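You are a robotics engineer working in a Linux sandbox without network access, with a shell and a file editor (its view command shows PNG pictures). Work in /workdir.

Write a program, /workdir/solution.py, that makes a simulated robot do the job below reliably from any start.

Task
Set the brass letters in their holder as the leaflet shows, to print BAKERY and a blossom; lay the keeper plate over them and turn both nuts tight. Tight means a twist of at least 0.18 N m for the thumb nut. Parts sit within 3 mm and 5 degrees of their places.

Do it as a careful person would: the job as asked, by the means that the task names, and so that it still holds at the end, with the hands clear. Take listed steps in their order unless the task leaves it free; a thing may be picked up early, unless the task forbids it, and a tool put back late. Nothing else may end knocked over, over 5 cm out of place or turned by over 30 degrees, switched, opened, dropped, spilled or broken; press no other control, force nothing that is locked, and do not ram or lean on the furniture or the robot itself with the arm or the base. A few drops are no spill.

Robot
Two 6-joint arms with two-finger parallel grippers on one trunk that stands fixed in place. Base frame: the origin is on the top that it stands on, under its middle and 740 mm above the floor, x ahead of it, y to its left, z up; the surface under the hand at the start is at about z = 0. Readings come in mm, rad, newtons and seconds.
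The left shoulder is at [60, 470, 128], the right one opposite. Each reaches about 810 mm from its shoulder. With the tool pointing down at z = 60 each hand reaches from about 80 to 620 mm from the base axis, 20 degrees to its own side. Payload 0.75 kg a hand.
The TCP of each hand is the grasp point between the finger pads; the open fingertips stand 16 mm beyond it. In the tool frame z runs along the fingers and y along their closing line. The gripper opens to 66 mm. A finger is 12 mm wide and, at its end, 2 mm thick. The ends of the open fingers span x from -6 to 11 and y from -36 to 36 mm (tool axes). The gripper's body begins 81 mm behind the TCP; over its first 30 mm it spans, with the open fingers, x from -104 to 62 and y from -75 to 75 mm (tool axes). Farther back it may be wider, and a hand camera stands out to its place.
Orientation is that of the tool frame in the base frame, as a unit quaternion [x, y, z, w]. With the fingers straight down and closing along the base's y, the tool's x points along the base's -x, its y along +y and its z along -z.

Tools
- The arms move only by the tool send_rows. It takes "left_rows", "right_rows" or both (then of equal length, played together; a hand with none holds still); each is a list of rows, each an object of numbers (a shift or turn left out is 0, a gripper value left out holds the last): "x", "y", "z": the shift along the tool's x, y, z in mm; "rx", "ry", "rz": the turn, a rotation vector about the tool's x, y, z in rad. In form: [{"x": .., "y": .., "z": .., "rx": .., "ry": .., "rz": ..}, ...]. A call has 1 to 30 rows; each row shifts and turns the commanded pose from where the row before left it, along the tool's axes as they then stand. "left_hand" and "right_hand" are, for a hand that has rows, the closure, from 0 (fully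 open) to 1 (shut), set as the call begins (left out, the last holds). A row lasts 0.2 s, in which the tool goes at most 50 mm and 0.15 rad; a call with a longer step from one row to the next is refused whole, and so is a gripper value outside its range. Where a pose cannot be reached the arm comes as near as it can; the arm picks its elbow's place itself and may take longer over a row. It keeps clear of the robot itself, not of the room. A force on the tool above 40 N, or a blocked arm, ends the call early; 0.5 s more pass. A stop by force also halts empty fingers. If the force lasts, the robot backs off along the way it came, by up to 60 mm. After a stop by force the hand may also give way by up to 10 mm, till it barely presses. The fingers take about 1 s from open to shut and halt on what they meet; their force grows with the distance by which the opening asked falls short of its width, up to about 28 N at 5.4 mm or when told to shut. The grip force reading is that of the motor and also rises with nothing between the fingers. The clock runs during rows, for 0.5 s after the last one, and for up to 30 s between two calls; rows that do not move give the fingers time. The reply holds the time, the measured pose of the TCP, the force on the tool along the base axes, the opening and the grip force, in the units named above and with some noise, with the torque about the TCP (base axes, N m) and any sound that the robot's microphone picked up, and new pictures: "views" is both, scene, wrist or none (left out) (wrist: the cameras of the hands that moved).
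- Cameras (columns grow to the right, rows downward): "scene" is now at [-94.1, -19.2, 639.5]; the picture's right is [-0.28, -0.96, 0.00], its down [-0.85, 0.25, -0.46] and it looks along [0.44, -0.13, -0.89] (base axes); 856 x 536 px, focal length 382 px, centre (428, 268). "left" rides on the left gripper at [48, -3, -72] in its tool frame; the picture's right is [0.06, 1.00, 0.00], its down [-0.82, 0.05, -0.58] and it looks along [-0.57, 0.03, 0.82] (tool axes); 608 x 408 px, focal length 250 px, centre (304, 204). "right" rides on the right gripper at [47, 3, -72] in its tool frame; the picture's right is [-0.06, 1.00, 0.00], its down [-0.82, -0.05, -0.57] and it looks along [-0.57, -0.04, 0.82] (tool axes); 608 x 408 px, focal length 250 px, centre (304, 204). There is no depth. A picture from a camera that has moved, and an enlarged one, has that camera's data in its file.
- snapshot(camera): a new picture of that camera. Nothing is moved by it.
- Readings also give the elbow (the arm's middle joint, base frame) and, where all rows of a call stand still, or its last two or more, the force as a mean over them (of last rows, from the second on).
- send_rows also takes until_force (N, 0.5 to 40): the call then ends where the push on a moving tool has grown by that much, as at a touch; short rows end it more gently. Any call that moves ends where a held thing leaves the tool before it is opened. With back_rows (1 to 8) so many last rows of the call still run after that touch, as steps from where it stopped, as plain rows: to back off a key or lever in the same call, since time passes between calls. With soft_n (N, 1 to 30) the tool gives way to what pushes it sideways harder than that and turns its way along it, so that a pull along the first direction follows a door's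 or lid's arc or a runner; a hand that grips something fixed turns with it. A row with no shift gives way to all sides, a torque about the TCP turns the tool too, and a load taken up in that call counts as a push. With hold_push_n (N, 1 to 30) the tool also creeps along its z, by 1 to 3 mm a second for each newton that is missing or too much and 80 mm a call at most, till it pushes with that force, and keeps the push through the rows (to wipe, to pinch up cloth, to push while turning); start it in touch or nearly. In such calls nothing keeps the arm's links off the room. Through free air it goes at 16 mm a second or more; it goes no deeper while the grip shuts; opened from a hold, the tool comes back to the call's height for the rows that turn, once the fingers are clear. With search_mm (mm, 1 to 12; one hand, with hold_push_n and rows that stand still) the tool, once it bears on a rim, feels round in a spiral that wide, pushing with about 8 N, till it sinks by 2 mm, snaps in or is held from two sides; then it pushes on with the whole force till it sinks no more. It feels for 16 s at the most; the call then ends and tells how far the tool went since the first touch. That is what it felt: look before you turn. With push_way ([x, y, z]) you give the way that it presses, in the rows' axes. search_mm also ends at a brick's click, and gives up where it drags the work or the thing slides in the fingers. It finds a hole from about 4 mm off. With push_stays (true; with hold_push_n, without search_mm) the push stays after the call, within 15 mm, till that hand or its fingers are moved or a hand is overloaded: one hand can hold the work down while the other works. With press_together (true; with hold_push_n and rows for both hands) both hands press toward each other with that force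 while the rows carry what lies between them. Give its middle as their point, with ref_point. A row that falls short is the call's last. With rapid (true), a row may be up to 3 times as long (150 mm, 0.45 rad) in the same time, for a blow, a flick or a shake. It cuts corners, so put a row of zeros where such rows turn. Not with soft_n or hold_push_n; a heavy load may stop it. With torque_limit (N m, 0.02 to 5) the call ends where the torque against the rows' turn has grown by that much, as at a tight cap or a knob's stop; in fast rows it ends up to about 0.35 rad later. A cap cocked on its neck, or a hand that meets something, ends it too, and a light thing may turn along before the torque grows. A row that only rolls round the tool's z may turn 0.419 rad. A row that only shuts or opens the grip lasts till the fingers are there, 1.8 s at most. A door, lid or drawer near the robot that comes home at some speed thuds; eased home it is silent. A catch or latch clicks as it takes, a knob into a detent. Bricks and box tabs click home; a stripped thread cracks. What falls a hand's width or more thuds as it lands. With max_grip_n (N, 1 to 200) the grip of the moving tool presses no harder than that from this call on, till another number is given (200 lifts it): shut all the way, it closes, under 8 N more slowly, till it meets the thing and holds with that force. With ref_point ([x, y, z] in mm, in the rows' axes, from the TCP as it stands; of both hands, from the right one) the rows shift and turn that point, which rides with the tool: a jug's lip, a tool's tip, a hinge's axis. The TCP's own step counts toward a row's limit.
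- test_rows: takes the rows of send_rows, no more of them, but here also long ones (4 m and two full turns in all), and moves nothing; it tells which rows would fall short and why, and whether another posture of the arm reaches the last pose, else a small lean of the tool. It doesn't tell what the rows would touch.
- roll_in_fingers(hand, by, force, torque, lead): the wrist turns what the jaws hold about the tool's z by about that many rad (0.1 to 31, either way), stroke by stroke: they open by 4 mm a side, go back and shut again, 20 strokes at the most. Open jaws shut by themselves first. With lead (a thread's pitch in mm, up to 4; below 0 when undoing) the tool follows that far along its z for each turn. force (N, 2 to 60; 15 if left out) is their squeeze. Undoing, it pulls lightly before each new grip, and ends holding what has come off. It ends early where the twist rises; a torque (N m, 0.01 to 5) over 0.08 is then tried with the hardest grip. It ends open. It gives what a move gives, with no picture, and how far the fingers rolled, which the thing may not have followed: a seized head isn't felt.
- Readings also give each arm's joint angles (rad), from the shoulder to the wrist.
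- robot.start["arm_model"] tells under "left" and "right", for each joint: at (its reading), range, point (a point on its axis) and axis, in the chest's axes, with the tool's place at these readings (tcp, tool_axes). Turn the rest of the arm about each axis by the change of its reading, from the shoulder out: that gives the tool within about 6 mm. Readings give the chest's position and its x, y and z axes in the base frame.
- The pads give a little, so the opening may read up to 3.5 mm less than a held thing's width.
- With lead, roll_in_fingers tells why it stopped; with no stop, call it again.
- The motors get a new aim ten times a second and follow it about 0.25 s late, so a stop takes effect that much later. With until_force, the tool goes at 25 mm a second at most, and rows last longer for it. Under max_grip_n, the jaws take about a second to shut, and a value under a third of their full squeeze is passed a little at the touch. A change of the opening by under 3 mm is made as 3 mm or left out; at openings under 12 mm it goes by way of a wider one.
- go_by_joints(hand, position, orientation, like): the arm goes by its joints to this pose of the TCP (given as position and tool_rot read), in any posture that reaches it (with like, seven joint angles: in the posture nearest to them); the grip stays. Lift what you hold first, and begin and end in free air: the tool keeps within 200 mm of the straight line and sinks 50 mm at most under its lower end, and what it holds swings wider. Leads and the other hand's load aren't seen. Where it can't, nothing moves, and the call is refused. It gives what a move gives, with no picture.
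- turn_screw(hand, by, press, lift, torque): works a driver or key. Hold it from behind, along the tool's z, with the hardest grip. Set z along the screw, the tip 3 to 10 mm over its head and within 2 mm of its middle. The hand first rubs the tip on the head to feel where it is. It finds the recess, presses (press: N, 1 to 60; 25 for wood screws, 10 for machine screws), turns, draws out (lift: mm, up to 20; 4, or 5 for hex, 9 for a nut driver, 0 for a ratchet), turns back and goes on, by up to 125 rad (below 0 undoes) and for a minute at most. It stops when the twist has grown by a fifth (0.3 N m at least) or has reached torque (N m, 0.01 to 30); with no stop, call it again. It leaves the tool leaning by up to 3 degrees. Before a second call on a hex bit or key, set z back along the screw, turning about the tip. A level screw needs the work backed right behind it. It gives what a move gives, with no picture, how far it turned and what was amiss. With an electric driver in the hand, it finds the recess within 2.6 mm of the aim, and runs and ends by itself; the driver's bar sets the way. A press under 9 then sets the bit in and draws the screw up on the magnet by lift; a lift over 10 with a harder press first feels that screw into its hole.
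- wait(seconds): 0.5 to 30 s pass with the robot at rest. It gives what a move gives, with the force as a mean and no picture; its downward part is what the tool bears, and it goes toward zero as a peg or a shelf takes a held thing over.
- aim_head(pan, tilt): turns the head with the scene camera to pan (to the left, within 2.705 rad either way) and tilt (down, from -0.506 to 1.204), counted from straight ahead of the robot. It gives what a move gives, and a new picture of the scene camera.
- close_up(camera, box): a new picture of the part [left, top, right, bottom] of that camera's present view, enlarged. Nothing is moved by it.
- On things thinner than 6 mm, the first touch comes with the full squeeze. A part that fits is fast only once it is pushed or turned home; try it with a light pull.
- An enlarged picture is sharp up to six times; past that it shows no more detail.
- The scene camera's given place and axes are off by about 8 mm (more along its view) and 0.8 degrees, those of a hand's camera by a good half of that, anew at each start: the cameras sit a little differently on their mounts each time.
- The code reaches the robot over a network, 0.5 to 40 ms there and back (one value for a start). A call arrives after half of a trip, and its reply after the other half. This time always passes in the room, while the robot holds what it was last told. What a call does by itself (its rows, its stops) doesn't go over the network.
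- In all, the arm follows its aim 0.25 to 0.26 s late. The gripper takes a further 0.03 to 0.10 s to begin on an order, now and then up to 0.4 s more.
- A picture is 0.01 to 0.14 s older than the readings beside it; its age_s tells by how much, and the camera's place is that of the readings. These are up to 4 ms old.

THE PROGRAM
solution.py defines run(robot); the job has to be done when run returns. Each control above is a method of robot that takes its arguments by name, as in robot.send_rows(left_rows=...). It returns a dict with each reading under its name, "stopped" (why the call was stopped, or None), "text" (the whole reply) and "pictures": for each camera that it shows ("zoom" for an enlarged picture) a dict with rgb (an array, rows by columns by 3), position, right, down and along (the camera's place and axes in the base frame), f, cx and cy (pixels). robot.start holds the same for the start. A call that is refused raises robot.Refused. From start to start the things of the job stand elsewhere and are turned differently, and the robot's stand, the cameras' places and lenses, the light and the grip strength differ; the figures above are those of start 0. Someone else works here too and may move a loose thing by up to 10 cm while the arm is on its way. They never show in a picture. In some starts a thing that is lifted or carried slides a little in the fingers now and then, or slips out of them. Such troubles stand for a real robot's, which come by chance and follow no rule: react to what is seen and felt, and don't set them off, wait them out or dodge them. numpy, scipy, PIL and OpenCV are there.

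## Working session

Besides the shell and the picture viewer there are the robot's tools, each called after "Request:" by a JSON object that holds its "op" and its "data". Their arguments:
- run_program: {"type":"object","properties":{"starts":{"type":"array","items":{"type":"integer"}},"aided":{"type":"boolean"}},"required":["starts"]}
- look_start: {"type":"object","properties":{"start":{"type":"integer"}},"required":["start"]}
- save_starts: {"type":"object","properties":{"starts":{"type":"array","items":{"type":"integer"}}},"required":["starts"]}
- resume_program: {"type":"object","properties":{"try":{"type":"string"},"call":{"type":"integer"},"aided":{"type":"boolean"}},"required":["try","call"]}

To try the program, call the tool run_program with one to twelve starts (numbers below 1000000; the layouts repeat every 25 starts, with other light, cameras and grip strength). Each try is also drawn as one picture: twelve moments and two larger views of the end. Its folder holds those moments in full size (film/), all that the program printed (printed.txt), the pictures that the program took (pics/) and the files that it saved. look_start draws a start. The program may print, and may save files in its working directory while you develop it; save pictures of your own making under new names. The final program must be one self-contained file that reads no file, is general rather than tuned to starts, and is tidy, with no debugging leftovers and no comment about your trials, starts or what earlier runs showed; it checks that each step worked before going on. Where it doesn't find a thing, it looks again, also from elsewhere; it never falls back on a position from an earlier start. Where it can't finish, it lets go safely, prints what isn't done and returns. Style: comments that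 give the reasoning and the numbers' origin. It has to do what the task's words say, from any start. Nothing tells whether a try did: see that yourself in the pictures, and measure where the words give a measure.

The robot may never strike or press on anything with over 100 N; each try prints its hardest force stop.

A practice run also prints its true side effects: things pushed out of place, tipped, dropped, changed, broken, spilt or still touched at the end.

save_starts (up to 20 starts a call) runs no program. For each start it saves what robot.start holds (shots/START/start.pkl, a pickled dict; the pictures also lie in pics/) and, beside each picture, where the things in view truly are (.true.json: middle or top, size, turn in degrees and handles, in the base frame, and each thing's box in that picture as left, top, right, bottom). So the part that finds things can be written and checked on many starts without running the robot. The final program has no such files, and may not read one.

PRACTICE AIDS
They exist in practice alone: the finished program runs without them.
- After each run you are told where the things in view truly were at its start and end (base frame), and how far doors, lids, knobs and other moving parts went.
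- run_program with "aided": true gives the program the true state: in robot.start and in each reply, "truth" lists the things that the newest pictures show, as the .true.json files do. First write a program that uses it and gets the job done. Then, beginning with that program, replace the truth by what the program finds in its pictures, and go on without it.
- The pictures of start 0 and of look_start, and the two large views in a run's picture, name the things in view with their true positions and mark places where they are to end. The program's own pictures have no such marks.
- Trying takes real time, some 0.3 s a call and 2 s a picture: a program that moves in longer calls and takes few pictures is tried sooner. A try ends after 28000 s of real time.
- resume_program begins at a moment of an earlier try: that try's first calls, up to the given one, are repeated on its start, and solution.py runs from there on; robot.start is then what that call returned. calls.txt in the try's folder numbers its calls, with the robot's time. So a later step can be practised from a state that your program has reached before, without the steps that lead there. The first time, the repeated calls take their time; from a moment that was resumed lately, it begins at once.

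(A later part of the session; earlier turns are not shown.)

```bash
cd /workdir; cat src/p0_head.py src/p1_geom.py src/p2_vision.py src/p3_parts.py
```

```text
"""Set BAKERY and a blossom in the type holder, lay the keeper on, tighten both nuts.

Between steps both hands are parked and the head camera surveys the table. The
next step is chosen from what it sees, so a part that was moved or lost is simply
fetched again. The arms' readings are millimetres and degrees off, so all fine
work is aimed with the hand's camera, which sees fingers, load and goal at once.
"""
import collections
import itertools

import cv2
import numpy as np
from scipy.spatial.transform import Rotation

# ---------------------------------------------------------------------------
# Poses: 4 x 4 matrices, lengths in mm, angles in rad
# ---------------------------------------------------------------------------

inv, norm = np.linalg.inv, np.linalg.norm
UP = np.array([0.0, 0.0, 1.0])


def pose(p=(0, 0, 0), R=np.eye(3)):
    T = np.eye(4)
    T[:3, :3], T[:3, 3] = R, p
    return T


def shift(x=0.0, y=0.0, z=0.0):
    return pose((x, y, z))


def turn(x=0.0, y=0.0, z=0.0):
    """The pure turn with this rotation vector."""
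    return pose(R=cv2.Rodrigues(np.array([x, y, z], float))[0])


def raised(T, by):
    return shift(z=by) @ T


def nudge(step):
    return shift(*step[:3]) @ turn(*step[3:])


def rotvec(T):
    return Rotation.from_matrix(np.array(T[:3, :3])).as_rotvec()


def carry(T, points):
    return np.asarray(points, float) @ T[:3, :3].T + T[:3, 3]


def heading(T):
    """The turn about the vertical, read off the y axis, which a lean leaves level."""
    return np.arctan2(-T[0, 1], T[1, 1])


def tilt(T):
    return np.arccos(np.clip(T[2, 2], -1, 1))


def wrap(angle):
    return (angle + np.pi) % (2 * np.pi) - np.pi


def blend(A, B, s):
    """The pose at the fraction s of the way from A to B."""
    T = A @ turn(*rotvec(inv(A) @ B) * s)
    T[:3, 3] += (B - A)[:3, 3] * s
    return T


def apart(A, B):
    """The level distance between two poses."""
    return norm((A - B)[:2, 3])


def oblong(a, b, z=0.0):
    """Corners of a rectangle with these half sides, clockwise from above."""
    return np.array([(-a, -b, z), (-a, b, z), (a, b, z), (a, -b, z)], float)


def oval(a, b, z=0.0, n=16):
    t = -np.arange(n) * 2 * np.pi / n
    return np.stack([a * np.cos(t), b * np.sin(t), np.full(n, z)], 1)


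# ---------------------------------------------------------------------------
# Seeing: outlines of known size are searched for and then fitted to edges
# ---------------------------------------------------------------------------

# Kinds of edge: weights on the slope of log(red, green, blue) that give a
# positive sum on the way out of the outline. Logs make it blind to exposure.
BRIGHT = (-0.2, -0.35, -0.45)   # polished glyph, or paper, on a darker ground
DARK = (0.2, 0.6, 0.2)          # black part on a lighter ground
BLUE_BLACK = (0.1, 0.9, -0.6)   # the keeper, told from its own shadow by colour
GREY_ON_WOOD = (0.8, 0.0, -0.8)  # by colour alone, so shadows don't count
GREY_ON_TABLE = (-0.8, 0.9, -0.3)
ANY = (0.0, 0.0, 0.0)           # facets that may be lighter or darker


class View:
    """A picture with its camera's pose T (x right, y down, z along)."""

    def __init__(self, picture, T=None):
        self.rgb = np.asarray(picture["rgb"])
        self.height, self.width = self.rgb.shape[:2]
        u, _, vt = np.linalg.svd(np.array([picture[k] for k in ("right", "down", "along")], float).T)
        self.T = pose(picture["position"], u @ vt) if T is None else T
        self.f = float(picture["f"])
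        self.centre = np.array([picture["cx"], picture["cy"]], float) - 0.5
        self.log = np.log(self.rgb.astype(np.float32) + 8)
        soft = cv2.GaussianBlur(self.rgb.astype(np.float32) + 8, (0, 0), 1.0)
        self.light = soft.mean(2)
        # Scaled so that a sharp edge reads about as its step in log brightness.
        self.slopes = [cv2.Sobel(soft, -1, *way) / soft * (2.5 / 8) for way in ((1, 0), (0, 1))]

    def project(self, points):
        q = (np.asarray(points, float) - self.T[:3, 3]) @ self.T[:3, :3]
        return self.centre + self.f * q[..., :2] / np.maximum(q[..., 2:], 1.0)

    def at_height(self, pixel, z):
        """Where a pixel's ray meets the level z."""
        ray = self.T[:3, :3] @ np.r_[(np.asarray(pixel) - self.centre) / self.f, 1]
        return self.T[:3, 3] + ray * (z - self.T[2, 3]) / ray[2]

    def shows(self, points, border=3):
        uv = self.project(points)
        return ((uv > border) & (uv < np.array([self.width, self.height]) - 1 - border)).all(-1)

    def flat(self, image, T, half, scale):
        """The image as seen square onto T's x-y plane, at scale px per mm; 0 outside."""
        x, y = (np.arange(-round(h * scale), round(h * scale) + 1) / scale for h in half)
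        grid = np.stack([*np.meshgrid(x, y), np.zeros((len(y), len(x)))], -1)
        uv = self.project(carry(T, grid)).astype(np.float32)
        return cv2.remap(image, uv[..., 0], uv[..., 1], cv2.INTER_LINEAR)

    def cover(self, bodies):
        """Mask of the pixels behind these convex bodies, with a small rim."""
        mask = np.zeros((self.height, self.width), np.uint8)
        for body in bodies:
            hull = cv2.convexHull(np.clip(self.project(body), -2e4, 2e4).astype(np.int32))
            cv2.fillConvexPoly(mask, hull, 1)
        return cv2.dilate(mask, np.ones((7, 7)))


def edge(corners, kind, step, facing=UP, closed=True):
    """Samples of a clockwise outline, one row each: place, direction, kind and
    the normal of the face that has to look at the camera for it to show."""
    corners = np.asarray(corners, float)
    rows = []
    for a, b in zip(corners, np.roll(corners, -1, 0) if closed else corners[1:]):
        n = max(1, round(norm(b - a) / step))
        rows += [[a + (b - a) * (k + 0.5) / n, (b - a) / norm(b - a), kind, facing] for k in range(n)]
    return np.array(rows, float)


def placed(T, edges):
    out = edges @ T[:3, :3].T
    out[:, 0] += T[:3, 3]
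    out[:, 2] = edges[:, 2]
    return out


def search(view, mark, T, reach, scale, angles):
    """Slide and turn a level outline of one kind within reach of the pose T.
    Returns the best pose and its mean agreement with the picture (1 at most)."""
    size = norm(mark[:, 0, :2], axis=1).max() + 2 / scale
    half = np.ceil((np.broadcast_to(reach, 2) + size) * scale) / scale
    plane = T @ shift(z=mark[0, 0, 2])
    image = view.log @ mark[0, 2].astype(np.float32)
    image = cv2.pyrDown(view.flat(image, plane, half, 2 * scale))
    slope = np.dstack([cv2.Sobel(image, -1, 1, 0), cv2.Sobel(image, -1, 0, 1)]) / 8
    # Every clear edge counts alike; soft shading (under 0.06 a pixel) hardly counts.
    slope /= np.sqrt((slope ** 2).sum(2, keepdims=True) + 0.06 ** 2)
    slope *= cv2.erode(view.flat(np.ones(view.rgb.shape[:2], np.uint8), plane, half, scale), np.ones((5, 5)))[..., None]
    r = int(size * scale)
    best = (-1.0, T)
    for angle in angles:
        spin = turn(z=angle)
        cells = np.round(carry(spin, mark[:, 0])[:, :2] * scale).astype(int) + r
        template = np.zeros((2 * r + 1, 2 * r + 1, 2), np.float32)
        np.add.at(template, (cells[:, 1], cells[:, 0]), carry(spin, np.cross(UP, mark[:, 1]))[:, :2])
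        _, score, _, at = cv2.minMaxLoc(cv2.matchTemplate(slope, template, cv2.TM_CCORR))
        if score > best[0]:
            best = (score, T @ shift(*((np.array(at) + r) / scale - half)) @ spin)
    return best[1], best[0] / len(mark)


def crossings(view, edges, T, reach, hidden):
    """For the samples that are in sight: the picture's edges along their normals."""
    E = placed(T, edges)
    ray = E[:, 0] - view.T[:3, 3]
    uv = view.project(E[:, 0])
    way = view.project(E[:, 0] + 0.05 * E[:, 1]) - uv
    normal = np.stack([way[:, 1], -way[:, 0]], 1) / (norm(way, axis=1)[:, None] + 1e-9)
    seen = view.shows(E[:, 0]) & (norm(way, axis=1) * norm(ray, axis=1) > 0.012 * view.f)
    seen &= (E[:, 3] * ray).sum(1) <= -0.12 * norm(ray, axis=1) * norm(E[:, 3], axis=1)
    if hidden is not None:
        seen[seen] = hidden[tuple(uv[seen, ::-1].astype(int).T)] == 0
    if seen.sum() < 12:
        return None
    uv, normal, kind = uv[seen], normal[seen], edges[seen, 2][:, None]
    steps = np.arange(-reach, reach + 0.1, 0.5)
    probe = (uv[:, None] + steps[:, None] * normal[:, None]).astype(np.float32)
    gx, gy, light = (cv2.remap(g, probe[..., 0], probe[..., 1], cv2.INTER_CUBIC) for g in (*view.slopes, view.light))
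    nx, ny = normal.T[..., None, None]
    across, along = (np.where(kind.any(2), (g * kind).sum(2), np.sqrt((g ** 2).mean(2)))
                     for g in (gx * nx + gy * ny, gy * nx - gx * ny))
    # The place comes from the plain slope: that of the log would make bright things too large.
    a, b, c = ((across * light)[:, k:k + len(steps) - 2] for k in range(3))
    across, along = across[:, 1:-1], along[:, 1:-1]
    peak = (b > a) & (b >= c) & (across > 0.02)
    at = steps[1:-1] + peak * 0.25 * (a - c) / np.minimum(a - 2 * b + c, -1e-9)
    strength = peak * across ** 2 / (across ** 2 + 0.1 ** 2 + 4 * along ** 2)
    return edges[seen, 0], uv, normal, at, strength


def fit(view, edges, T, spread, slack, hidden=None, prior=None):
    """Refine the pose T, which may be off by slack mm. spread: how far the truth
    may lie from the prior pose, for three shifts and three turns in its own axes.
    Returns the pose and the share of the samples in sight that lie on an edge."""
    prior = T if prior is None else prior
    stiffness = np.diag(1 / np.array(spread, float) ** 2)
    sigma = max(1.0, slack * view.f / np.median(norm(carry(T, edges[:, 0]) - view.T[:3, 3], axis=1)))
    while True:
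        found = crossings(view, edges, T, np.ceil(2.5 * sigma + 1), hidden)
        if found is None:
            return T, 0.0
        points, uv, normal, at, strength = found
        J = np.stack([((view.project(carry(T @ nudge(1e-4 * e), points)) - uv) * normal).sum(1) * 1e4
                      for e in np.eye(6)], 1)
        off = inv(prior) @ T
        pull = stiffness @ np.r_[off[:3, 3], rotvec(off)]
        step = np.zeros(6)
        for _ in range(4):
            likely = strength * np.exp(-0.5 * ((at - (J @ step)[:, None]) / sigma) ** 2)
            pick = np.arange(len(at)), likely.argmax(1)
            JW = J.T * likely[pick] / (2 * sigma) ** 2
            step = np.linalg.solve(JW @ J + stiffness, JW @ at[pick] - pull)
        T = T @ nudge(step)
        if sigma <= 0.7:
            hits = (strength * (np.abs(at - (J @ step)[:, None]) < 1.3)).max(1) > 0.25
            return T, float(hits.mean())
        sigma = max(0.7, sigma * 0.65)


# ---------------------------------------------------------------------------
# The parts, measured from enlarged pictures. Origins: middle of the underside;
# of the holder, the middle of its top. A set block has the holder's axes.
# ---------------------------------------------------------------------------

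# Block width, and the glyph's outlines as seen from above (x right, y up).
GLYPHS = {
    "B": (17.9, "-6.76,-5.78 -7.3,-4.61 -7.5,-3.33 -7.4,-2.01 -6.76,-0.78 -6.03,-0.2 -5.14,0.2 -3.58,0.59 "
          "-5.29,1.76 -6.12,3.04 -6.27,4.31 -6.17,5.24 -5.63,6.42 -4.61,7.2 -2.84,7.74 0,7.84 "
          "7.45,7.84 7.45,6.86 5.49,6.47 5.49,-6.47 7.45,-6.86 7.45,-7.84 -1.76,-7.84 -3.87,-7.5 "
          "-5.59,-6.81 ; -2.5,-6.03 -1.37,-6.42 1.67,-6.42 1.67,-0.24 -1.47,-0.24 -2.94,-1.03 "
          "-3.48,-2.5 -3.43,-4.07 -3.14,-5.19 ; -1.47,1.62 -0.49,1.27 1.67,1.27 1.67,6.42 "
          "-0.78,6.42 -1.57,6.03 -2.06,5.39 -2.3,3.92 -2.01,2.21"),
    "A": (19.7, "-8.38,-7.84 -8.38,-6.86 -7.2,-6.52 -1.71,7.84 1.71,7.84 7.2,-6.52 8.38,-6.86 8.38,-7.84 "
          "3.58,-7.84 3.58,-6.86 5.54,-6.52 4.12,-2.65 -1.67,-2.65 -3.14,-6.52 -1.42,-6.86 "
          "-1.42,-7.84 ; -1.23,-1.27 3.63,-1.27 1.18,5.34"),
    "K": (21.0, "-9.02,-7.84 -9.02,-6.86 -7.5,-6.47 -0.73,2.11 -5.83,6.47 -7.74,6.86 -7.74,7.84 "
          "-2.25,7.84 -2.25,6.86 -3.53,6.52 3.28,0.49 3.28,6.47 1.27,6.86 1.27,7.84 9.02,7.84 "
          "9.02,6.86 7.06,6.47 7.06,-6.47 9.02,-6.86 9.02,-7.84 1.08,-7.84 1.08,-6.86 3.28,-6.47 "
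          "3.28,-1.52 2.01,-0.39 -3.77,-7.84"),
    "E": (17.4, "-7.06,-7.84 -7.2,-3.23 -5.93,-3.23 -5.24,-6.22 1.42,-6.37 1.42,-0.59 -2.5,-0.59 "
          "-2.89,-2.35 -4.12,-2.35 -4.12,2.65 -2.89,2.65 -2.5,0.93 1.42,0.93 1.42,6.42 -4.56,6.32 "
          "-5,3.72 -6.17,3.72 -6.17,7.84 7.2,7.84 7.2,6.86 5.24,6.47 5.24,-6.47 7.2,-6.86 7.2,-7.84"),
    "R": (19.95, "8.38,-7.84 0.73,-7.84 0.73,-6.86 2.74,-6.47 2.74,-1.27 0.93,-1.27 -3.43,-7.84 "
          "-8.57,-7.84 -8.57,-6.86 -6.86,-6.47 -2.84,-0.98 -4.8,0.2 -5.63,1.76 -5.83,2.99 "
          "-5.78,4.46 -5.39,5.54 -4.66,6.42 -3.23,7.25 -0.78,7.84 8.57,7.84 8.57,6.86 6.62,6.47 "
          "6.62,-6.47 8.38,-6.86 ; -0.88,0.49 0.29,0.2 2.74,0.2 2.74,6.42 0.59,6.42 -0.39,6.27 "
          "-1.32,5.83 -1.76,5.24 -2.01,4.41 -2.06,2.69 -1.71,1.32"),
    "Y": (19.5, "-4.56,-7.84 -4.56,-6.86 -2.06,-6.47 -2.06,-1.76 -6.57,6.52 -8.33,6.86 -8.33,7.84 "
          "-2.79,7.84 -2.79,6.86 -4.66,6.52 -1.27,0.29 2.16,6.52 0.15,6.86 0.15,7.84 8.33,7.84 "
          "8.33,6.86 6.52,6.52 1.81,-1.76 1.81,-6.47 4.31,-6.86 4.31,-7.84"),
    "P": (16.6, "-1.62,-7.84 -1.62,-6.86 0.98,-6.47 0.98,-1.81 -2.89,-1.62 -4.46,-1.13 -5.59,-0.34 "
          "-6.37,0.73 -6.81,2.3 -6.81,4.02 -6.32,5.68 -5,6.96 -2.84,7.69 -0.69,7.84 6.81,7.84 "
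          "6.81,6.86 4.8,6.47 4.8,-6.47 6.62,-6.86 6.62,-7.84 ; 0.98,-0.34 0.98,6.42 -0.54,6.42 "
          "-1.67,6.08 -2.35,5.54 -2.74,4.66 -2.89,2.55 -2.6,1.03 -1.91,0.2 -1.08,-0.2"),
    "F": (16.3, "-1.86,-7.84 -1.86,-6.86 0.88,-6.47 0.88,-0.98 -3.04,-0.98 -3.43,-2.74 -4.66,-2.74 "
          "-4.66,2.25 -3.43,2.25 -3.04,0.54 0.88,0.54 0.88,6.42 -5.05,6.32 -5.49,3.72 -6.66,3.72 "
          "-6.66,7.84 6.66,7.84 6.66,6.86 4.7,6.47 4.7,-6.47 6.66,-6.86 6.66,-7.84"),
}
FOOT, BODY = 14.0, 10.6                 # half lengths of a block's foot and body
FOOT_TOP, FACE, RELIEF = 7.2, 21.0, 23.0  # heights of foot, body and glyph
HOLDER_TOP = 21.0                       # above the table
POCKET, DEPTH = (68.3, 14.55), 7.3      # half sides, inside a chamfer of 1 mm
STUD, STUD_TOP = 102.2, 13.1            # the M6 studs stand at x = +-STUD
PLATE, WINDOW, THICK = (117.4, 24.0), (68.6, 11.8), 5.0  # the keeper
REST_TOP = 14.0                         # the keeper waits on a wooden rest
NUT_RADIUS, NUT_TOP = 12.75, 10.5


class Part:
    """half: half sides; grip: half widths along x and y where fingers take it;
    mark: the outline to search for; edges: all that is fitted."""

    def __init__(self, name, half, top, grip, mark, more=()):
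        self.name, self.half, self.top, self.grip, self.mark = name, half, top, grip, mark
        self.edges = np.concatenate([mark, *more])
        self.body = np.r_[oblong(*half), oblong(*half, top)]
        self.round = False
        self.spread = [6, 6, 6, 0.05, 0.05, 0.05]  # of a fit in a hand's picture
        self.solids = [self.body]       # convex pieces that hide what lies behind


def make_block(name, width, loops):
    w = width / 2
    more = [edge(oblong(w, BODY, FACE), ANY, 0.7)]
    for s in (1, -1):
        end, ledge = (0, s, 0), (0, s, 0.3)
        lines = [([(-w, s * y, z), (w, s * y, z)], facing)
                 for y, z, facing in ((FOOT, 0, end), (FOOT, FOOT_TOP, ledge), (BODY, FOOT_TOP, end))]
        lines.append(([(s * w, -FOOT, 0), (s * w, FOOT, 0)], (s, 0, 0)))
        for x in (w, -w):
            a, b, c, d = ((x, s * y, z) for y, z in ((FOOT, 0), (FOOT, FOOT_TOP), (BODY, FOOT_TOP), (BODY, FACE)))
            lines += [([a, b, c, d], (x, 0, 0)), ([a, b], end), ([c, d], end)]
        more += [edge(line, ANY, 0.7, facing, closed=False) for line, facing in lines]
    mark = np.concatenate([edge(loop, BRIGHT, 0.5) for loop in loops])
    part = Part(name, (w, FOOT), RELIEF, (w, BODY), mark, more)
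    part.solids = [np.r_[oblong(w, y), oblong(w, y, z)] for y, z in ((FOOT, FOOT_TOP), (BODY, RELIEF))]
    return part


def make_holder():
    a, b = POCKET
    more = [edge(oblong(a + 1, b + 1), ANY, 1.0)]
    for z, rise in ((-1, 0.5), (-DEPTH, 0)):
        corners = oblong(a, b, z)
        for k, inward in enumerate(((1, 0), (0, -1), (-1, 0), (0, 1))):
            more.append(edge(corners[[k, (k + 1) % 4]], ANY, 1.0, (*inward, rise), closed=False))
    more += [edge(oval(2.05, 2.05, STUD_TOP) + (x, 0, 0), ANY, 0.5) for x in (STUD, -STUD)]
    # Its room is that of the wooden jig round it.
    return Part("holder", (140, 38), 0, None, edge(oblong(117.4, 26.3), GREY_ON_WOOD, 1.5), more)


def make_keeper():
    mark = np.r_[edge(oblong(*PLATE, THICK), BLUE_BLACK, 1.5), edge(oblong(*WINDOW, THICK)[::-1], BLUE_BLACK, 1.5)]
    holes = [edge(oval(4.05, 4.05, THICK) + (x, 0, 0), ANY, 0.7) for x in (STUD, -STUD)]
    part = Part("keeper", PLATE, THICK, PLATE, mark, holes)
    rail, end = oblong(PLATE[0], (PLATE[1] - WINDOW[1]) / 2), oblong((PLATE[0] - WINDOW[0]) / 2, PLATE[1])
    part.solids = [np.r_[piece, piece + (0, 0, THICK)] + s * (np.array([*PLATE, 0]) - piece.max(0))
                   for piece in (rail, end) for s in (1, -1)]
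    return part


def make_nut(kind):
    mark = np.r_[edge(oval(NUT_RADIUS, NUT_RADIUS, NUT_TOP, 24), kind, 1.1),
                 edge(oval(3.25, 3.25, NUT_TOP)[::-1], kind, 0.6)]
    part = Part("nut", (13, 13), NUT_TOP, (13, 13), mark)
    part.edges[:, 2] = ANY              # its polished top may mirror the black hand
    part.round, part.solids = True, [np.r_[oval(13, 13), oval(13, 13, NUT_TOP)]]
    part.spread = [6, 6, 6, 0.02, 0.02, 1e-4]
    return part


BLOCKS = {name: make_block(name, width, [[[*map(float, p.split(",")), RELIEF] for p in loop.split()]
                                         for loop in text.split(";")])
          for name, (width, text) in GLYPHS.items()}
BLOCKS["blossom"] = make_block("blossom", 20.15, [oval(1.69, 1.69, RELIEF)] + [
    carry(turn(z=k * np.pi / 3) @ shift(5.47), oval(3.04, 2.04, RELIEF)) for k in range(6)])
HOLDER, KEEPER = make_holder(), make_keeper()
NUT, SET_NUT = make_nut(GREY_ON_TABLE), make_nut(BRIGHT)  # on the table, and on the black keeper
STUD_TIP = edge(oval(2.05, 2.05, STUD_TOP), BRIGHT, 0.3)

# The leaflet sets the type mirrored: seen from the robot the glyphs stand
# upright and run from B on the right (the holder's +x) to the blossom on the left.
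LINE = [BLOCKS[name] for name in ("B", "A", "K", "E", "R", "Y", "blossom")]
```

```bash
cd /workdir; cat src/p4_scene.py; cat dev/debug.py brief.py ov.py dev/sub.py; ls runs
```

```text
# ---------------------------------------------------------------------------
# The survey with the head camera
# ---------------------------------------------------------------------------

class Trouble(Exception):
    """A check failed: let go safely, look at the table again and carry on."""


class Link:
    """The robot, with its newest readings."""

    def __init__(self, robot):
        self.robot, self.readings = robot, dict(robot.start)

    def call(self, name, **arguments):
        reply = getattr(self.robot, name)(**arguments)
        self.readings.update(reply)
        return reply

    def close_up(self, camera, whole, point, zoom):
        """An enlarged view round a point; whole is that camera's plain view."""
        full = np.array([whole.width, whole.height])
        corner = np.clip(whole.project(point) - full / zoom / 2, 0, full - full / zoom)
        box = [float(v) for v in (*corner, *(corner + full / zoom))]
        return View(self.call("close_up", camera=camera, box=box)["pictures"]["zoom"], whole.T)


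class Thing:
    """Something loose: its part (None if unknown), its pose, and where its blob showed."""

    def __init__(self, part, T, blob):
        self.part, self.T, self.blob = part, T, blob


# The robot's own base plates and mast foot, by which the camera's mounting is corrected.
RIM = np.array([(-55, 415.5, 0), (-28, 415.5, 0), (18, 369.4, 0), (104, 369.4, 0), (166, 432.8, 0), (166, 520, 0)])
PLATES = np.r_[edge(RIM[::-1], DARK, 3, closed=False), edge(RIM * (1, -1, 1), DARK, 3, closed=False)]
MAST_FOOT = edge(oval(50, 50, 41, 32)[np.arange(-10, 11)], GREY_ON_TABLE, 3, closed=False)
LEAFLET_FOOT = edge([(210, 0, 0), (-210, 0, 0)], BRIGHT, 3, closed=False)
ACROSS = turn(z=-np.pi / 2)             # x to the robot's right, y ahead
LEVEL = [10, 10, 1e-3, 1e-5, 1e-5, 0.1]  # spread of a fit for what lies flat at a known height


def fan(half_angle, step):
    return np.radians(np.arange(-half_angle, half_angle + step / 2, step))


def slot(seated, part):
    """Where the next block belongs in the holder: hard against its neighbour."""
    end = seated[-1][1][0, 3] - seated[-1][0].half[0] if seated else POCKET[0]
    return shift(end - part.half[0], 0, -DEPTH)


class Scene:
    def __init__(self, link):
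        self.link = link
        self.correction = self.holder = self.leaflet = self.rest = self.keeper = None
        self.loose, self.seated, self.nuts, self.covered = [], [], {}, False

    def survey(self, pan, tilt):
        view = self.view = View(self.link.call("aim_head", pan=pan, tilt=tilt)["pictures"]["scene"])
        if self.correction is None:
            self.correction = self.calibrate(view)
        view.T = view.T @ self.correction
        if self.holder is None:
            middle = shift(250, -60) @ ACROSS
            self.leaflet = search(view, LEAFLET_FOOT, middle @ shift(y=150), (260, 150), 0.4, fan(35, 1))[0]
            holder, score = search(view, HOLDER.mark, middle @ shift(z=HOLDER_TOP), (260, 220), 0.4, fan(88, 2))
            if score < 0.6:
                raise Trouble("the holder is not in sight")
            self.holder = holder
        self.find_keeper()
        self.inspect_holder()
        self.find_loose()

    @staticmethod
    def calibrate(view):
        T = search(view, PLATES, np.eye(4), 35, 0.4, fan(3, 0.5))[0]
        # Fitted in the camera's own axes, in which its mounting errors are given.
        T, quality = fit(view, placed(inv(view.T), np.r_[PLATES, MAST_FOOT]), T @ view.T,
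                         [8, 8, 12, 0.015, 0.015, 0.015], 6, prior=view.T)
        if quality < 0.5:
            raise Trouble("the robot's base is not in sight")
        return inv(T) @ view.T

    def zoom(self, T, zoom):
        return self.link.close_up("scene", self.view, T[:3, 3], zoom)

    def inspect_holder(self):
        """Which blocks are set, and whether keeper and nuts are on."""
        view = self.zoom(self.holder, 1600 / self.view.f)  # takes in some 350 mm
        self.holder = fit(view, HOLDER.mark, self.holder, LEVEL, 3)[0]
        if self.keeper is None or apart(self.keeper, self.holder) > 30:
            self.holder, self.covered = fit(view, HOLDER.edges, self.holder, LEVEL, 0.7)[0], False
        else:
            # A keeper that rides on the blocks would show 5 mm too far ahead.
            self.keeper = fit(view, KEEPER.edges, raised(self.keeper, HOLDER_TOP - REST_TOP), LEVEL, 3)[0]
            self.cover = inv(self.holder) @ self.keeper
            self.covered = norm(carry(self.keeper, KEEPER.body) - carry(self.holder, KEEPER.body), axis=1).max() < 3
        self.seated = []
        for part in LINE:
            T, score = search(view, part.mark, self.holder @ slot(self.seated, part), (6, 4), 2, fan(4, 2))
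            T = inv(self.holder) @ fit(view, part.mark, T, LEVEL, 0.5)[0]
            # The camera looks in at a slant, so a block that stands proud shows too far ahead.
            if score < 0.65 or abs(T[1, 3]) > 1.6:
                break
            self.seated.append((part, T))
        self.nuts = {}
        for x in (STUD, -STUD) if self.covered else ():
            # Slide the outline up the stud to the height at which it fits best.
            found = [search(view, SET_NUT.mark, self.holder @ shift(x, 0, z), 1.5, 2, [0]) for z in range(4, 16, 2)]
            T, score = max(found, key=lambda f: f[1])
            if score > 0.55:
                self.nuts[x] = fit(view, SET_NUT.mark, T, [0.05, 0.05, 5, 1e-5, 1e-5, 1e-5], 0.7,
                                   prior=self.holder @ shift(x, 0, THICK))[0]

    def find_keeper(self):
        start = shift(250, -60, REST_TOP) @ ACROSS
        T = search(self.view, KEEPER.mark, start, (330, 220), 0.4, fan(88, 2))[0]
        view = self.zoom(T, 1600 / self.view.f)
        T, score = search(view, KEEPER.mark, T, 20, 1.2, fan(3, 0.5))
        self.keeper = fit(view, KEEPER.edges, T, LEVEL, 1)[0] if score > 0.35 else None
        if self.rest is None and self.keeper is not None and apart(self.keeper, self.holder) > 30:
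            self.rest = self.keeper

    def blobs(self):
        """Places where something of a block's size differs from the table in colour."""
        view, plane, half, scale = self.view, shift(185, -60, 10), (300, 480), 0.5
        hue = cv2.GaussianBlur(view.log[..., [0, 2]] - view.log[..., [1]], (0, 0), 0.8)
        table = np.median(view.flat(hue, shift(180), (180, 330), 0.2).reshape(-1, 2), 0)
        known = [carry(self.holder, np.r_[oblong(*HOLDER.half, -HOLDER_TOP), oblong(*HOLDER.half, -10)])]
        known += [carry(self.keeper, KEEPER.body)] if self.keeper is not None else []
        known += [carry(self.rest, oblong(75, 28, -5))] if self.rest is not None else []
        odd = (norm(hue - table, axis=2) > 0.2) & (view.cover(known) == 0)
        odd = view.flat(odd.astype(np.float32), plane, half, scale)
        spot = cv2.GaussianBlur(odd, (0, 0), 6 * scale) - cv2.GaussianBlur(odd, (0, 0), 18 * scale)
        peaks = np.argwhere((spot == cv2.dilate(spot, np.ones((13, 13)))) & (spot > 0.38))
        return [shift(*(plane[:2, 3] + peak[::-1] / scale - half)) for peak in peaks]

    def find_loose(self):
        before, self.loose = self.loose, []
        for blob in self.blobs():
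            same = [thing for thing in before if apart(thing.blob, blob) < 5]
            self.loose.append(same[0] if same else Thing(*self.identify(blob), blob))

    def identify(self, blob):
        view = self.zoom(blob @ shift(z=10), 6)
        T, score = search(view, NUT.mark, blob, 14, 2, [0])
        if score > 0.6:
            return NUT, fit(view, NUT.edges, T, LEVEL, 0.7)[0]
        found = [(*search(view, part.mark, blob, 14, 2, fan(177, 6)), part) for part in BLOCKS.values()]
        # Weighted by length, or F would fit on every E and P on every R.
        T, score, part = max(found, key=lambda f: f[1] * np.sqrt(len(f[2].mark)))
        # The blossom looks the same every 60 degrees; its block doesn't.
        spins = fan(60, 60) if part is BLOCKS["blossom"] else [0]
        T, quality = max((fit(view, part.edges, T @ turn(z=a), LEVEL, 0.7) for a in spins), key=lambda f: f[1])
        return (part, T) if score > 0.7 and quality > 0.6 else (None, blob)

    def obstacles(self, but=None):
        """Boxes (pose of the middle, half sides) with the room to be left round each."""
        boxes = [(shift(z=350), (0, 0, 350), 33 + 6), (shift(), (0, 0, 0), 66)]  # the mast and its foot
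        boxes += [(shift(*shoulder[:2], 60), (0, 0, 60), 85) for shoulder in SHOULDERS.values()]
        # The leaflet is 420 x 282 and leans back by 20 degrees.
        boxes.append((self.leaflet @ turn(x=-0.35) @ shift(0, 20, 141), (210, 20, 141), 15))
        boxes.append((self.holder @ shift(z=-15), (*HOLDER.half, 8), 3))
        boxes.append((self.holder, (PLATE[0], 26, RELIEF - DEPTH), 3))
        if self.rest is not None and but is not KEEPER:
            boxes.append((self.rest @ shift(z=-7), (75, 28, 7), 3))
        if self.keeper is not None and but is not KEEPER:
            boxes.append((self.keeper, (*PLATE, THICK), 3))
        for thing in self.loose:
            if thing is not but:
                part = thing.part or BLOCKS["K"]
                boxes.append((thing.T, (*part.half, part.top), 2))
        return boxes


# ===== dev-only instrumentation =====
import sys, time, traceback, pickle
np.set_printoptions(precision=1, suppress=True, linewidth=220)
_LOG = open("log.txt", "w"); _J = {}; _RAW = True; _N = [0, 0]
def log(*a):
    j = _J.get("j"); print(f"[{_N[1]} t{j.link.readings['t']:.0f}]" if j else "", *a, file=_LOG); _LOG.flush()
def fmt(T): return f"{T[:3,3]} r{np.degrees(rotvec(T))}"
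def ypr(T): return f"{T[:3,3]} h{np.degrees(heading(T)):.1f} tilt{np.degrees(np.cross(UP,T[:3,2]))[:2]}"
_fit = fit
def fit(view, edges, T, spread, slack, hidden=None, prior=None):
    R, q = _fit(view, edges, T, spread, slack, hidden, prior)
    who = sys._getframe(1).f_code.co_name
    if who not in ("<genexpr>", "calibrate", "identify", "inspect_holder", "find_keeper"):
        _N[0] += 1
        k = 2; im = cv2.resize(view.rgb[..., ::-1], None, fx=k, fy=k, interpolation=cv2.INTER_CUBIC)
        c = crossings(view, edges, R, 2, hidden)
        if c is not None:
            for (u, v), ok in zip(c[1], (c[4] * (np.abs(c[3]) < 1.3)).max(1) > 0.25):
                cv2.circle(im, (int((u + .5) * k), int((v + .5) * k)), 1, (255, 0, 0) if ok else (0, 0, 255), -1)
        cv2.putText(im, f"{_N[0]} {who} q{q:.2f}", (5, 25), 0, 0.9, (255, 255, 255), 2)
        cv2.imwrite(f"f{_N[0]:03d}.jpg", im, [1, 80])
        pickle.dump((dict(rgb=cv2.imencode(".png", view.rgb)[1], position=view.T[:3, 3], right=view.T[:3, 0], down=view.T[:3, 1], along=view.T[:3, 2], f=view.f, cx=view.centre[0] + .5, cy=view.centre[1] + .5), edges.astype(np.float32), T, spread, slack, None if hidden is None else cv2.imencode(".png", hidden)[1], who), open(f"f{_N[0]:03d}.pkl", "wb")) if _RAW else None
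        log(f"  fit{_N[0]} {who} q{q:.2f} d {fmt(inv(T) @ R)}")
    return R, q
_search = search
def search(view, mark, T, reach, scale, angles):
    R, s = _search(view, mark, T, reach, scale, angles)
    who = sys._getframe(1).f_code.co_name
    if who not in ("<listcomp>", "identify", "calibrate", "inspect_holder", "find_keeper"): log(f"  search {who} s{s:.2f} d {fmt(inv(T) @ R)}")
    return R, s
def _wrap(cls, name, after=None, before=None):
    f = getattr(cls, name)
    def g(self, *a, **k):
        if before: before(self, *a, **k)
        r = f(self, *a, **k)
        if after: after(self, r, *a, **k)
        return r
    setattr(cls, name, g)
def _count(s, r, name, **k):
    _N[1] += 1
    if name not in ("close_up", "aim_head", "send_rows", "snapshot", "wait") or r.get("stopped") or "sound" in r["text"] or "heard" in r["text"] or "short" in r["text"] or k.keys() & {"search_mm", "hold_push_n"}:
        log("  reply", name, {a: b for a, b in k.items() if "rows" not in a}, "|", " ".join(l for l in r["text"].split("\n") if not l.startswith(("left_", "right_", "chest", "head", "t:")))[:500])
_wrap(Link, "call", _count)
def _F(s): return np.array(s.link.readings[s.side + "_ft_force"])
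_wrap(Arm, "settle", lambda s, r, T: log(f" settle {s.side} {T[:3,3]} err {(s.tool-T)[:3,3]} r{np.degrees(rotvec(s.tool@inv(T)))} lead {s.lead[:3]} F{_F(s)}"))
_wrap(Arm, "move", lambda s, r, p, *a: log(f" move {s.side} {p[-1][:3,3]} err {(s.tool-p[-1])[:3,3]} r{np.degrees(rotvec(s.tool@inv(p[-1])))} F{_F(s)}"))
_wrap(Arm, "set_opening", lambda s, r, w: log(f" opening {w:.1f} -> {s.opening}"))
_wrap(Arm, "calibrate", lambda s, r: log(f"calibrate {s.side} q{r} {s.mount[:3,3]}"))
_wrap(Arm, "level", lambda s, r, T: log(f"  level {ypr(r)} bias {np.degrees(rotvec(s.bias))}" + (f" load {fmt(inv(r)@s.tool@s.grip)}" if s.load else "")))
_wrap(Job, "check_grip", lambda s, r, arm, *a, **k: log(f"  grip {fmt(DOWN@arm.grip)} w{arm.opening}"))
_wrap(Job, "pick", before=lambda s, arm, part, T, hold: log(f"PICK {arm.side} {part.name} {ypr(T)} hold {fmt(hold@DOWN)}"))
_wrap(Job, "put_down", before=lambda s, arm, T, *a: log(f"PUT {arm.side} {ypr(T)}"))
_wrap(Job, "twist", lambda s, r, arm: log(f"NUT twist {r:.2f}"))
_wrap(Arm, "torque", lambda s, r: log(f"  torque {r:.2f} q7 {s.wrist}"))
_wrap(Arm, "roll", lambda s, r, a, t=None: log(f"  roll {a:.2f} {r} {s.tool[:3,3]} M{np.array(s.link.readings[s.side+'_torque'])*100}") if abs(a) > 0.2 else None)
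_wrap(Job, "observe", lambda s, r, arm, h, first=False, down=False: log(f"DOWN {(inv(r)@arm.tool@arm.grip)[:3,3] - (0 if arm.load is KEEPER else slot(s.scene.seated, arm.load)[:3,3])}") if down else None)
def _sv(s, r, *a):
    log(f"SURVEY holder {ypr(s.holder)} keeper {None if s.keeper is None else ypr(s.keeper)} cov {s.covered} nuts {[(inv(s.holder)@T)[:3,3] for T in s.nuts.values()]} leaflet {ypr(s.leaflet)}")
    log("   seated", " ".join(f"{p.name[:2]}:{T[0,3]-slot(s.seated[:i],p)[0,3]:.2f},{T[1,3]:.1f},{np.degrees(heading(T)):.1f}" for i, (p, T) in enumerate(s.seated)))
    log("   loose", " ".join(f"{t.part.name[:3] if t.part else '?'}:{t.T[0,3]:.0f},{t.T[1,3]:.0f},{np.degrees(heading(t.T)):.0f}" for t in s.loose))
_wrap(Scene, "survey", _sv)
_tinit = Trouble.__init__
def _ti(s, *a): log("TROUBLE", *a); _tinit(s, *a)
Trouble.__init__ = _ti
def run(robot):
    j = _J["j"] = Job(robot); t0 = time.process_time()
    try: j.run()
    except SystemExit: pass
    except Exception: traceback.print_exc(file=sys.stdout); traceback.print_exc(file=_LOG)
    log("END cpu", time.process_time() - t0)
import sys,glob,re
for d in sorted(glob.glob(f'runs/{sys.argv[1]}*')):
    L=open(d+'/log.txt').read().split('\n'); out=[]; last=''; n=0; seated=''; qs=[]
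    for l in L:
        m=re.match(r'\[(\d+) t(\d+)\] *(.*)',l)
        if not m:
            if l: out.append(l)
            continue
        c,t,x=m.groups()
        if x.startswith('PICK'): w=x.split(); out.append(f'|{c} {w[1][0].upper()}:{w[2][:3]}'); n=0
        elif x.startswith('settle'): n+=1
        elif x.startswith('PUT'): out.append('put')
        elif x.startswith('opening 0'): out.append(f's{n}'); n=0
        elif x.startswith('level') and 'load' in x: last=x.split('load')[1]
        elif x.startswith('DOWN'): out.append(f's{n}'+re.sub(r'\s+',' ',x[4:]).replace('[ ','[')); n=0
        elif x.startswith('TROUBLE') or x.startswith('reply') and '-r' in sys.argv: out.append(f'<<{c} {x[:150]}>>')
        elif x.startswith('NUT'): out.append(x)
        elif x.startswith('seated'): seated=x
        elif x.startswith('END'): out.append(f'END t{t} c{c} {x[4:12]}')
    print(d[5:],' '.join(out)); 
    if '-s' in sys.argv: print('  ',seated)
import sys,glob
from PIL import Image
d=sorted(glob.glob(f'runs/{sys.argv[1]}*'))[-1]
box=None
ns=sys.argv[2:]
crop=(0,0,1216,816)
if ',' in ns[0]: crop=tuple(map(int,ns[0].split(','))); ns=ns[1:]
ims=[Image.open(f'{d}/f{int(n):03d}.jpg').crop(crop) for n in ns]
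w,h=ims[0].size; cols=min(len(ims),max(2,1300//w)); rows=-(-len(ims)//cols); k=min(1,1400/(cols*w))
im=Image.new('RGB',(w*cols,h*rows))
for i,x in enumerate(ims): im.paste(x,((i%cols)*w,(i//cols)*h))
im.resize((int(im.width*k),int(im.height*k)),Image.LANCZOS).save('pics/a.png')
def sub(f,*pairs):
    s=open(f).read()
    for a,b in zip(pairs[::2],pairs[1::2]):
        assert s.count(a)==1,(f,a,s.count(a))
        s=s.replace(a,b)
    open(f,'w').write(s)
002_start1
004_start5
005_start10
006_start5
007_start10
008_start35
009_start10
010_start0
010_start1
010_start12
010_start15
010_start16
010_start19
010_start3
010_start4
011_start0
012_start0
013_start0
014_start0
015_start0
016_start0
017_start0
017_start15
017_start4
```

```bash
cd /workdir; python3 brief.py 017 -s; grep -n "TROUBLE" runs/017_start0/log.txt | head; ls runs/017_start0 | grep -v "^f[0-9]"
```

```text
017_start0 |25 L:B s4 put |59 R:B s2 s2 [-0.4 -0.4 0.6] |87 R:A s3 s2 [-1.9 -0.3 0.7] |115 L:K s2 put |143 R:K <<148 TROUBLE the K is not where it was>> |156 R:K s2 s4 [-0.5 -0.2 0.8] |188 R:E s4 s3 [-0.4 -0.5 0.7] |221 R:R s2 s2 [-3.1 -2.2 7.1] s3 [-4.2 -2.3 7.3] s1 [-0.8 -0.3 0.5] |262 L:Y s2 put |291 R:Y s2 s4 [-1.3 -0.3 0.3] |324 R:blo s2 s2 [-0.7 -0.3 0.5] |351 R:kee s2 s2 [-1.1 0.2 3. ] s6 [-2.5 -0. 4.1] <<402 TROUBLE the keeper sits badly in the fingers>> put |416 R:kee s2 <<437 TROUBLE the keeper sits badly in the fingers>> put <<439 TROUBLE the right arm was stopped: stopped in row 8 (right hand): the held thing left the tool; the commanded pose is now the measured one>> Traceback (most recent call last):   File "solution.py", line 1202, in run     try: j.run()          ~~~~~^^   File "solution.py", line 1128, in run     self.withdraw(arm)     ~~~~~~~~~~~~~^^^^^   File "solution.py", line 1106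, in withdraw     self.put_down(arm, spot)     ~~~~~~~~~~~~~^^^^^^^^^^^   File "solution.py", line 1170, in g     r = f(self, *a, **k)   File "solution.py", line 881, in put_down     self.travel(arm, raised(goal, 40))     ~~~~~~~~~~~^^^^^^^^^^^^^^^^^^^^^^^   File "solution.py", line 807, in travel     arm.move(arm.route(goal, leaflet))     ~~~~~~~~^^^^^^^^^^^^^^^^^^^^^^^^^^   File "solution.py", line 1170, in g     r = f(self, *a, **k)   File "solution.py", line 665, in move     self.command([self.aim_for(T) for T in path], stride)     ~~~~~~~~~~~~^^^^^^^^^^^^^^^^^^^^^^^^^^^^^^^^^^^^^^^^^   File "solution.py", line 661, in command     raise Trouble(f"the {self.side} arm was stopped: {reply['stopped']}") <run_path>.Trouble: the right arm was stopped: stopped in row 8 (right hand): the held thing left the tool; the commanded pose is now the measured one END t658 c439 cpu 59.3
   seated B:-0.06,-0.4,0.4 A:-0.14,-0.4,0.3 K:-0.23,-0.4,0.1 E:-0.12,-0.4,0.3 R:-0.15,-0.4,0.0 Y:-0.39,-0.4,0.0 bl:-1.03,-0.4,-0.0
017_start15 |24 L:B s4 put |56 R:B s2 s4 [-0.2 -0.4 0.4] |87 R:A <<92 TROUBLE the A is not where it was>> |101 R:A s2 s2 [-0.9 -0.5 1.2] |129 L:K s2 put |158 R:K s2 s2 [-0.3 -0.4 0.6] |186 R:E s2 s2 [-0.3 -0.5 0.7] |214 R:R s2 s3 [-0.3 -0.5 0.8] |243 L:Y s2 put |269 R:Y s2 s3 [-0.4 -0.4 0.1] |298 R:blo s2 s2 [-2. -1.1 6.8] s1 [-0.3 -0.4 0.6] |330 R:kee s2 s2 [-0.9 -0.3 0.1] |355 R:nut s2 s5 s0 s0 s2 s0 s0 s0 s0 NUT twist 0.17 s0 s2 NUT twist 0.29 |569 L:nut s2 put |597 R:nut s2 <<612 TROUBLE the hand's camera doesn't make out the holder>> put |630 R:nut s2 <<644 TROUBLE the hand's camera doesn't make out the holder>> put |660 R:nut s2 <<674 TROUBLE the hand's camera doesn't make out the holder>> put |690 R:nut s2 <<704 TROUBLE the hand's camera doesn't make out the holder>>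 put |721 R:nut s2 <<735 TROUBLE the hand's camera doesn't make out the holder>> put |752 R:nut s2 <<766 TROUBLE the hand's camera doesn't make out the holder>> put END t1203 c784 cpu 86.2
   seated B:0.24,0.4,0.7 A:-0.18,0.4,0.4 K:-0.21,0.4,0.3 E:-0.12,0.2,0.3 R:-0.13,0.1,0.2 Y:-0.18,-0.1,-0.0 bl:-0.09,-0.2,-0.0
017_start4 |26 L:B s2 put |55 R:B s2 s2 [0.1 0.1 -0.4] |84 R:A s2 s2 [-0.2 -0.4 0.4] |111 L:K s2 put |140 R:K s3 s3 [-1.1 -0.3 0.4] |173 L:E s2 put |202 R:E s2 s4 [-0.4 -0.3 0.8] |233 R:R s2 s2 [-0.7 -0.3 0.7] |260 L:Y s2 put |289 R:Y s3 s2 [0.4 -0.2 -0.3] |319 R:blo s3 s2 [-0.5 -0.3 0.8] |349 R:kee s3 <<368 TROUBLE the keeper sits badly in the fingers>> put |382 R:kee s2 s3 [-1. 0.1 1.7] |411 R:nut s2 s8 s0 s0 s0 s0 s3 s0 s0 NUT twist 0.23 |564 L:nut s2 put |594 R:nut s2 <<609 TROUBLE the hand's camera doesn't make out the holder>> put |626 R:nut s2 <<640 TROUBLE the hand's camera doesn't make out the holder>> put |655 R:nut s2 <<669 TROUBLE the hand's camera doesn't make out the holder>> put |686 R:nut s2 <<700 TROUBLE the hand's camera doesn't make out the holder>> put |717 R:nut s2 <<731 TROUBLE the hand's camera doesn't make out the holder>> put |747 R:nut s3 <<763 TROUBLE the hand's camera doesn't make out the holder>> put END t1241 c781 cpu 99.9
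   seated B:1.73,0.5,0.5 A:-0.14,-0.3,0.3 K:-0.21,-0.1,0.2 E:-0.09,-0.1,0.4 R:-0.11,-0.2,0.3 Y:-0.19,-0.3,-0.1 bl:-0.51,-0.1,0.5
170:[148 t231] TROUBLE the K is not where it was
591:[402 t606] TROUBLE the keeper sits badly in the fingers
646:[437 t654] TROUBLE the keeper sits badly in the fingers
650:[439 t658] TROUBLE the right arm was stopped: stopped in row 8 (right hand): the held thing left the tool; the commanded pose is now the measured one
calls.txt
film
film.png
log.txt
pics
printed.txt
solution.py
```

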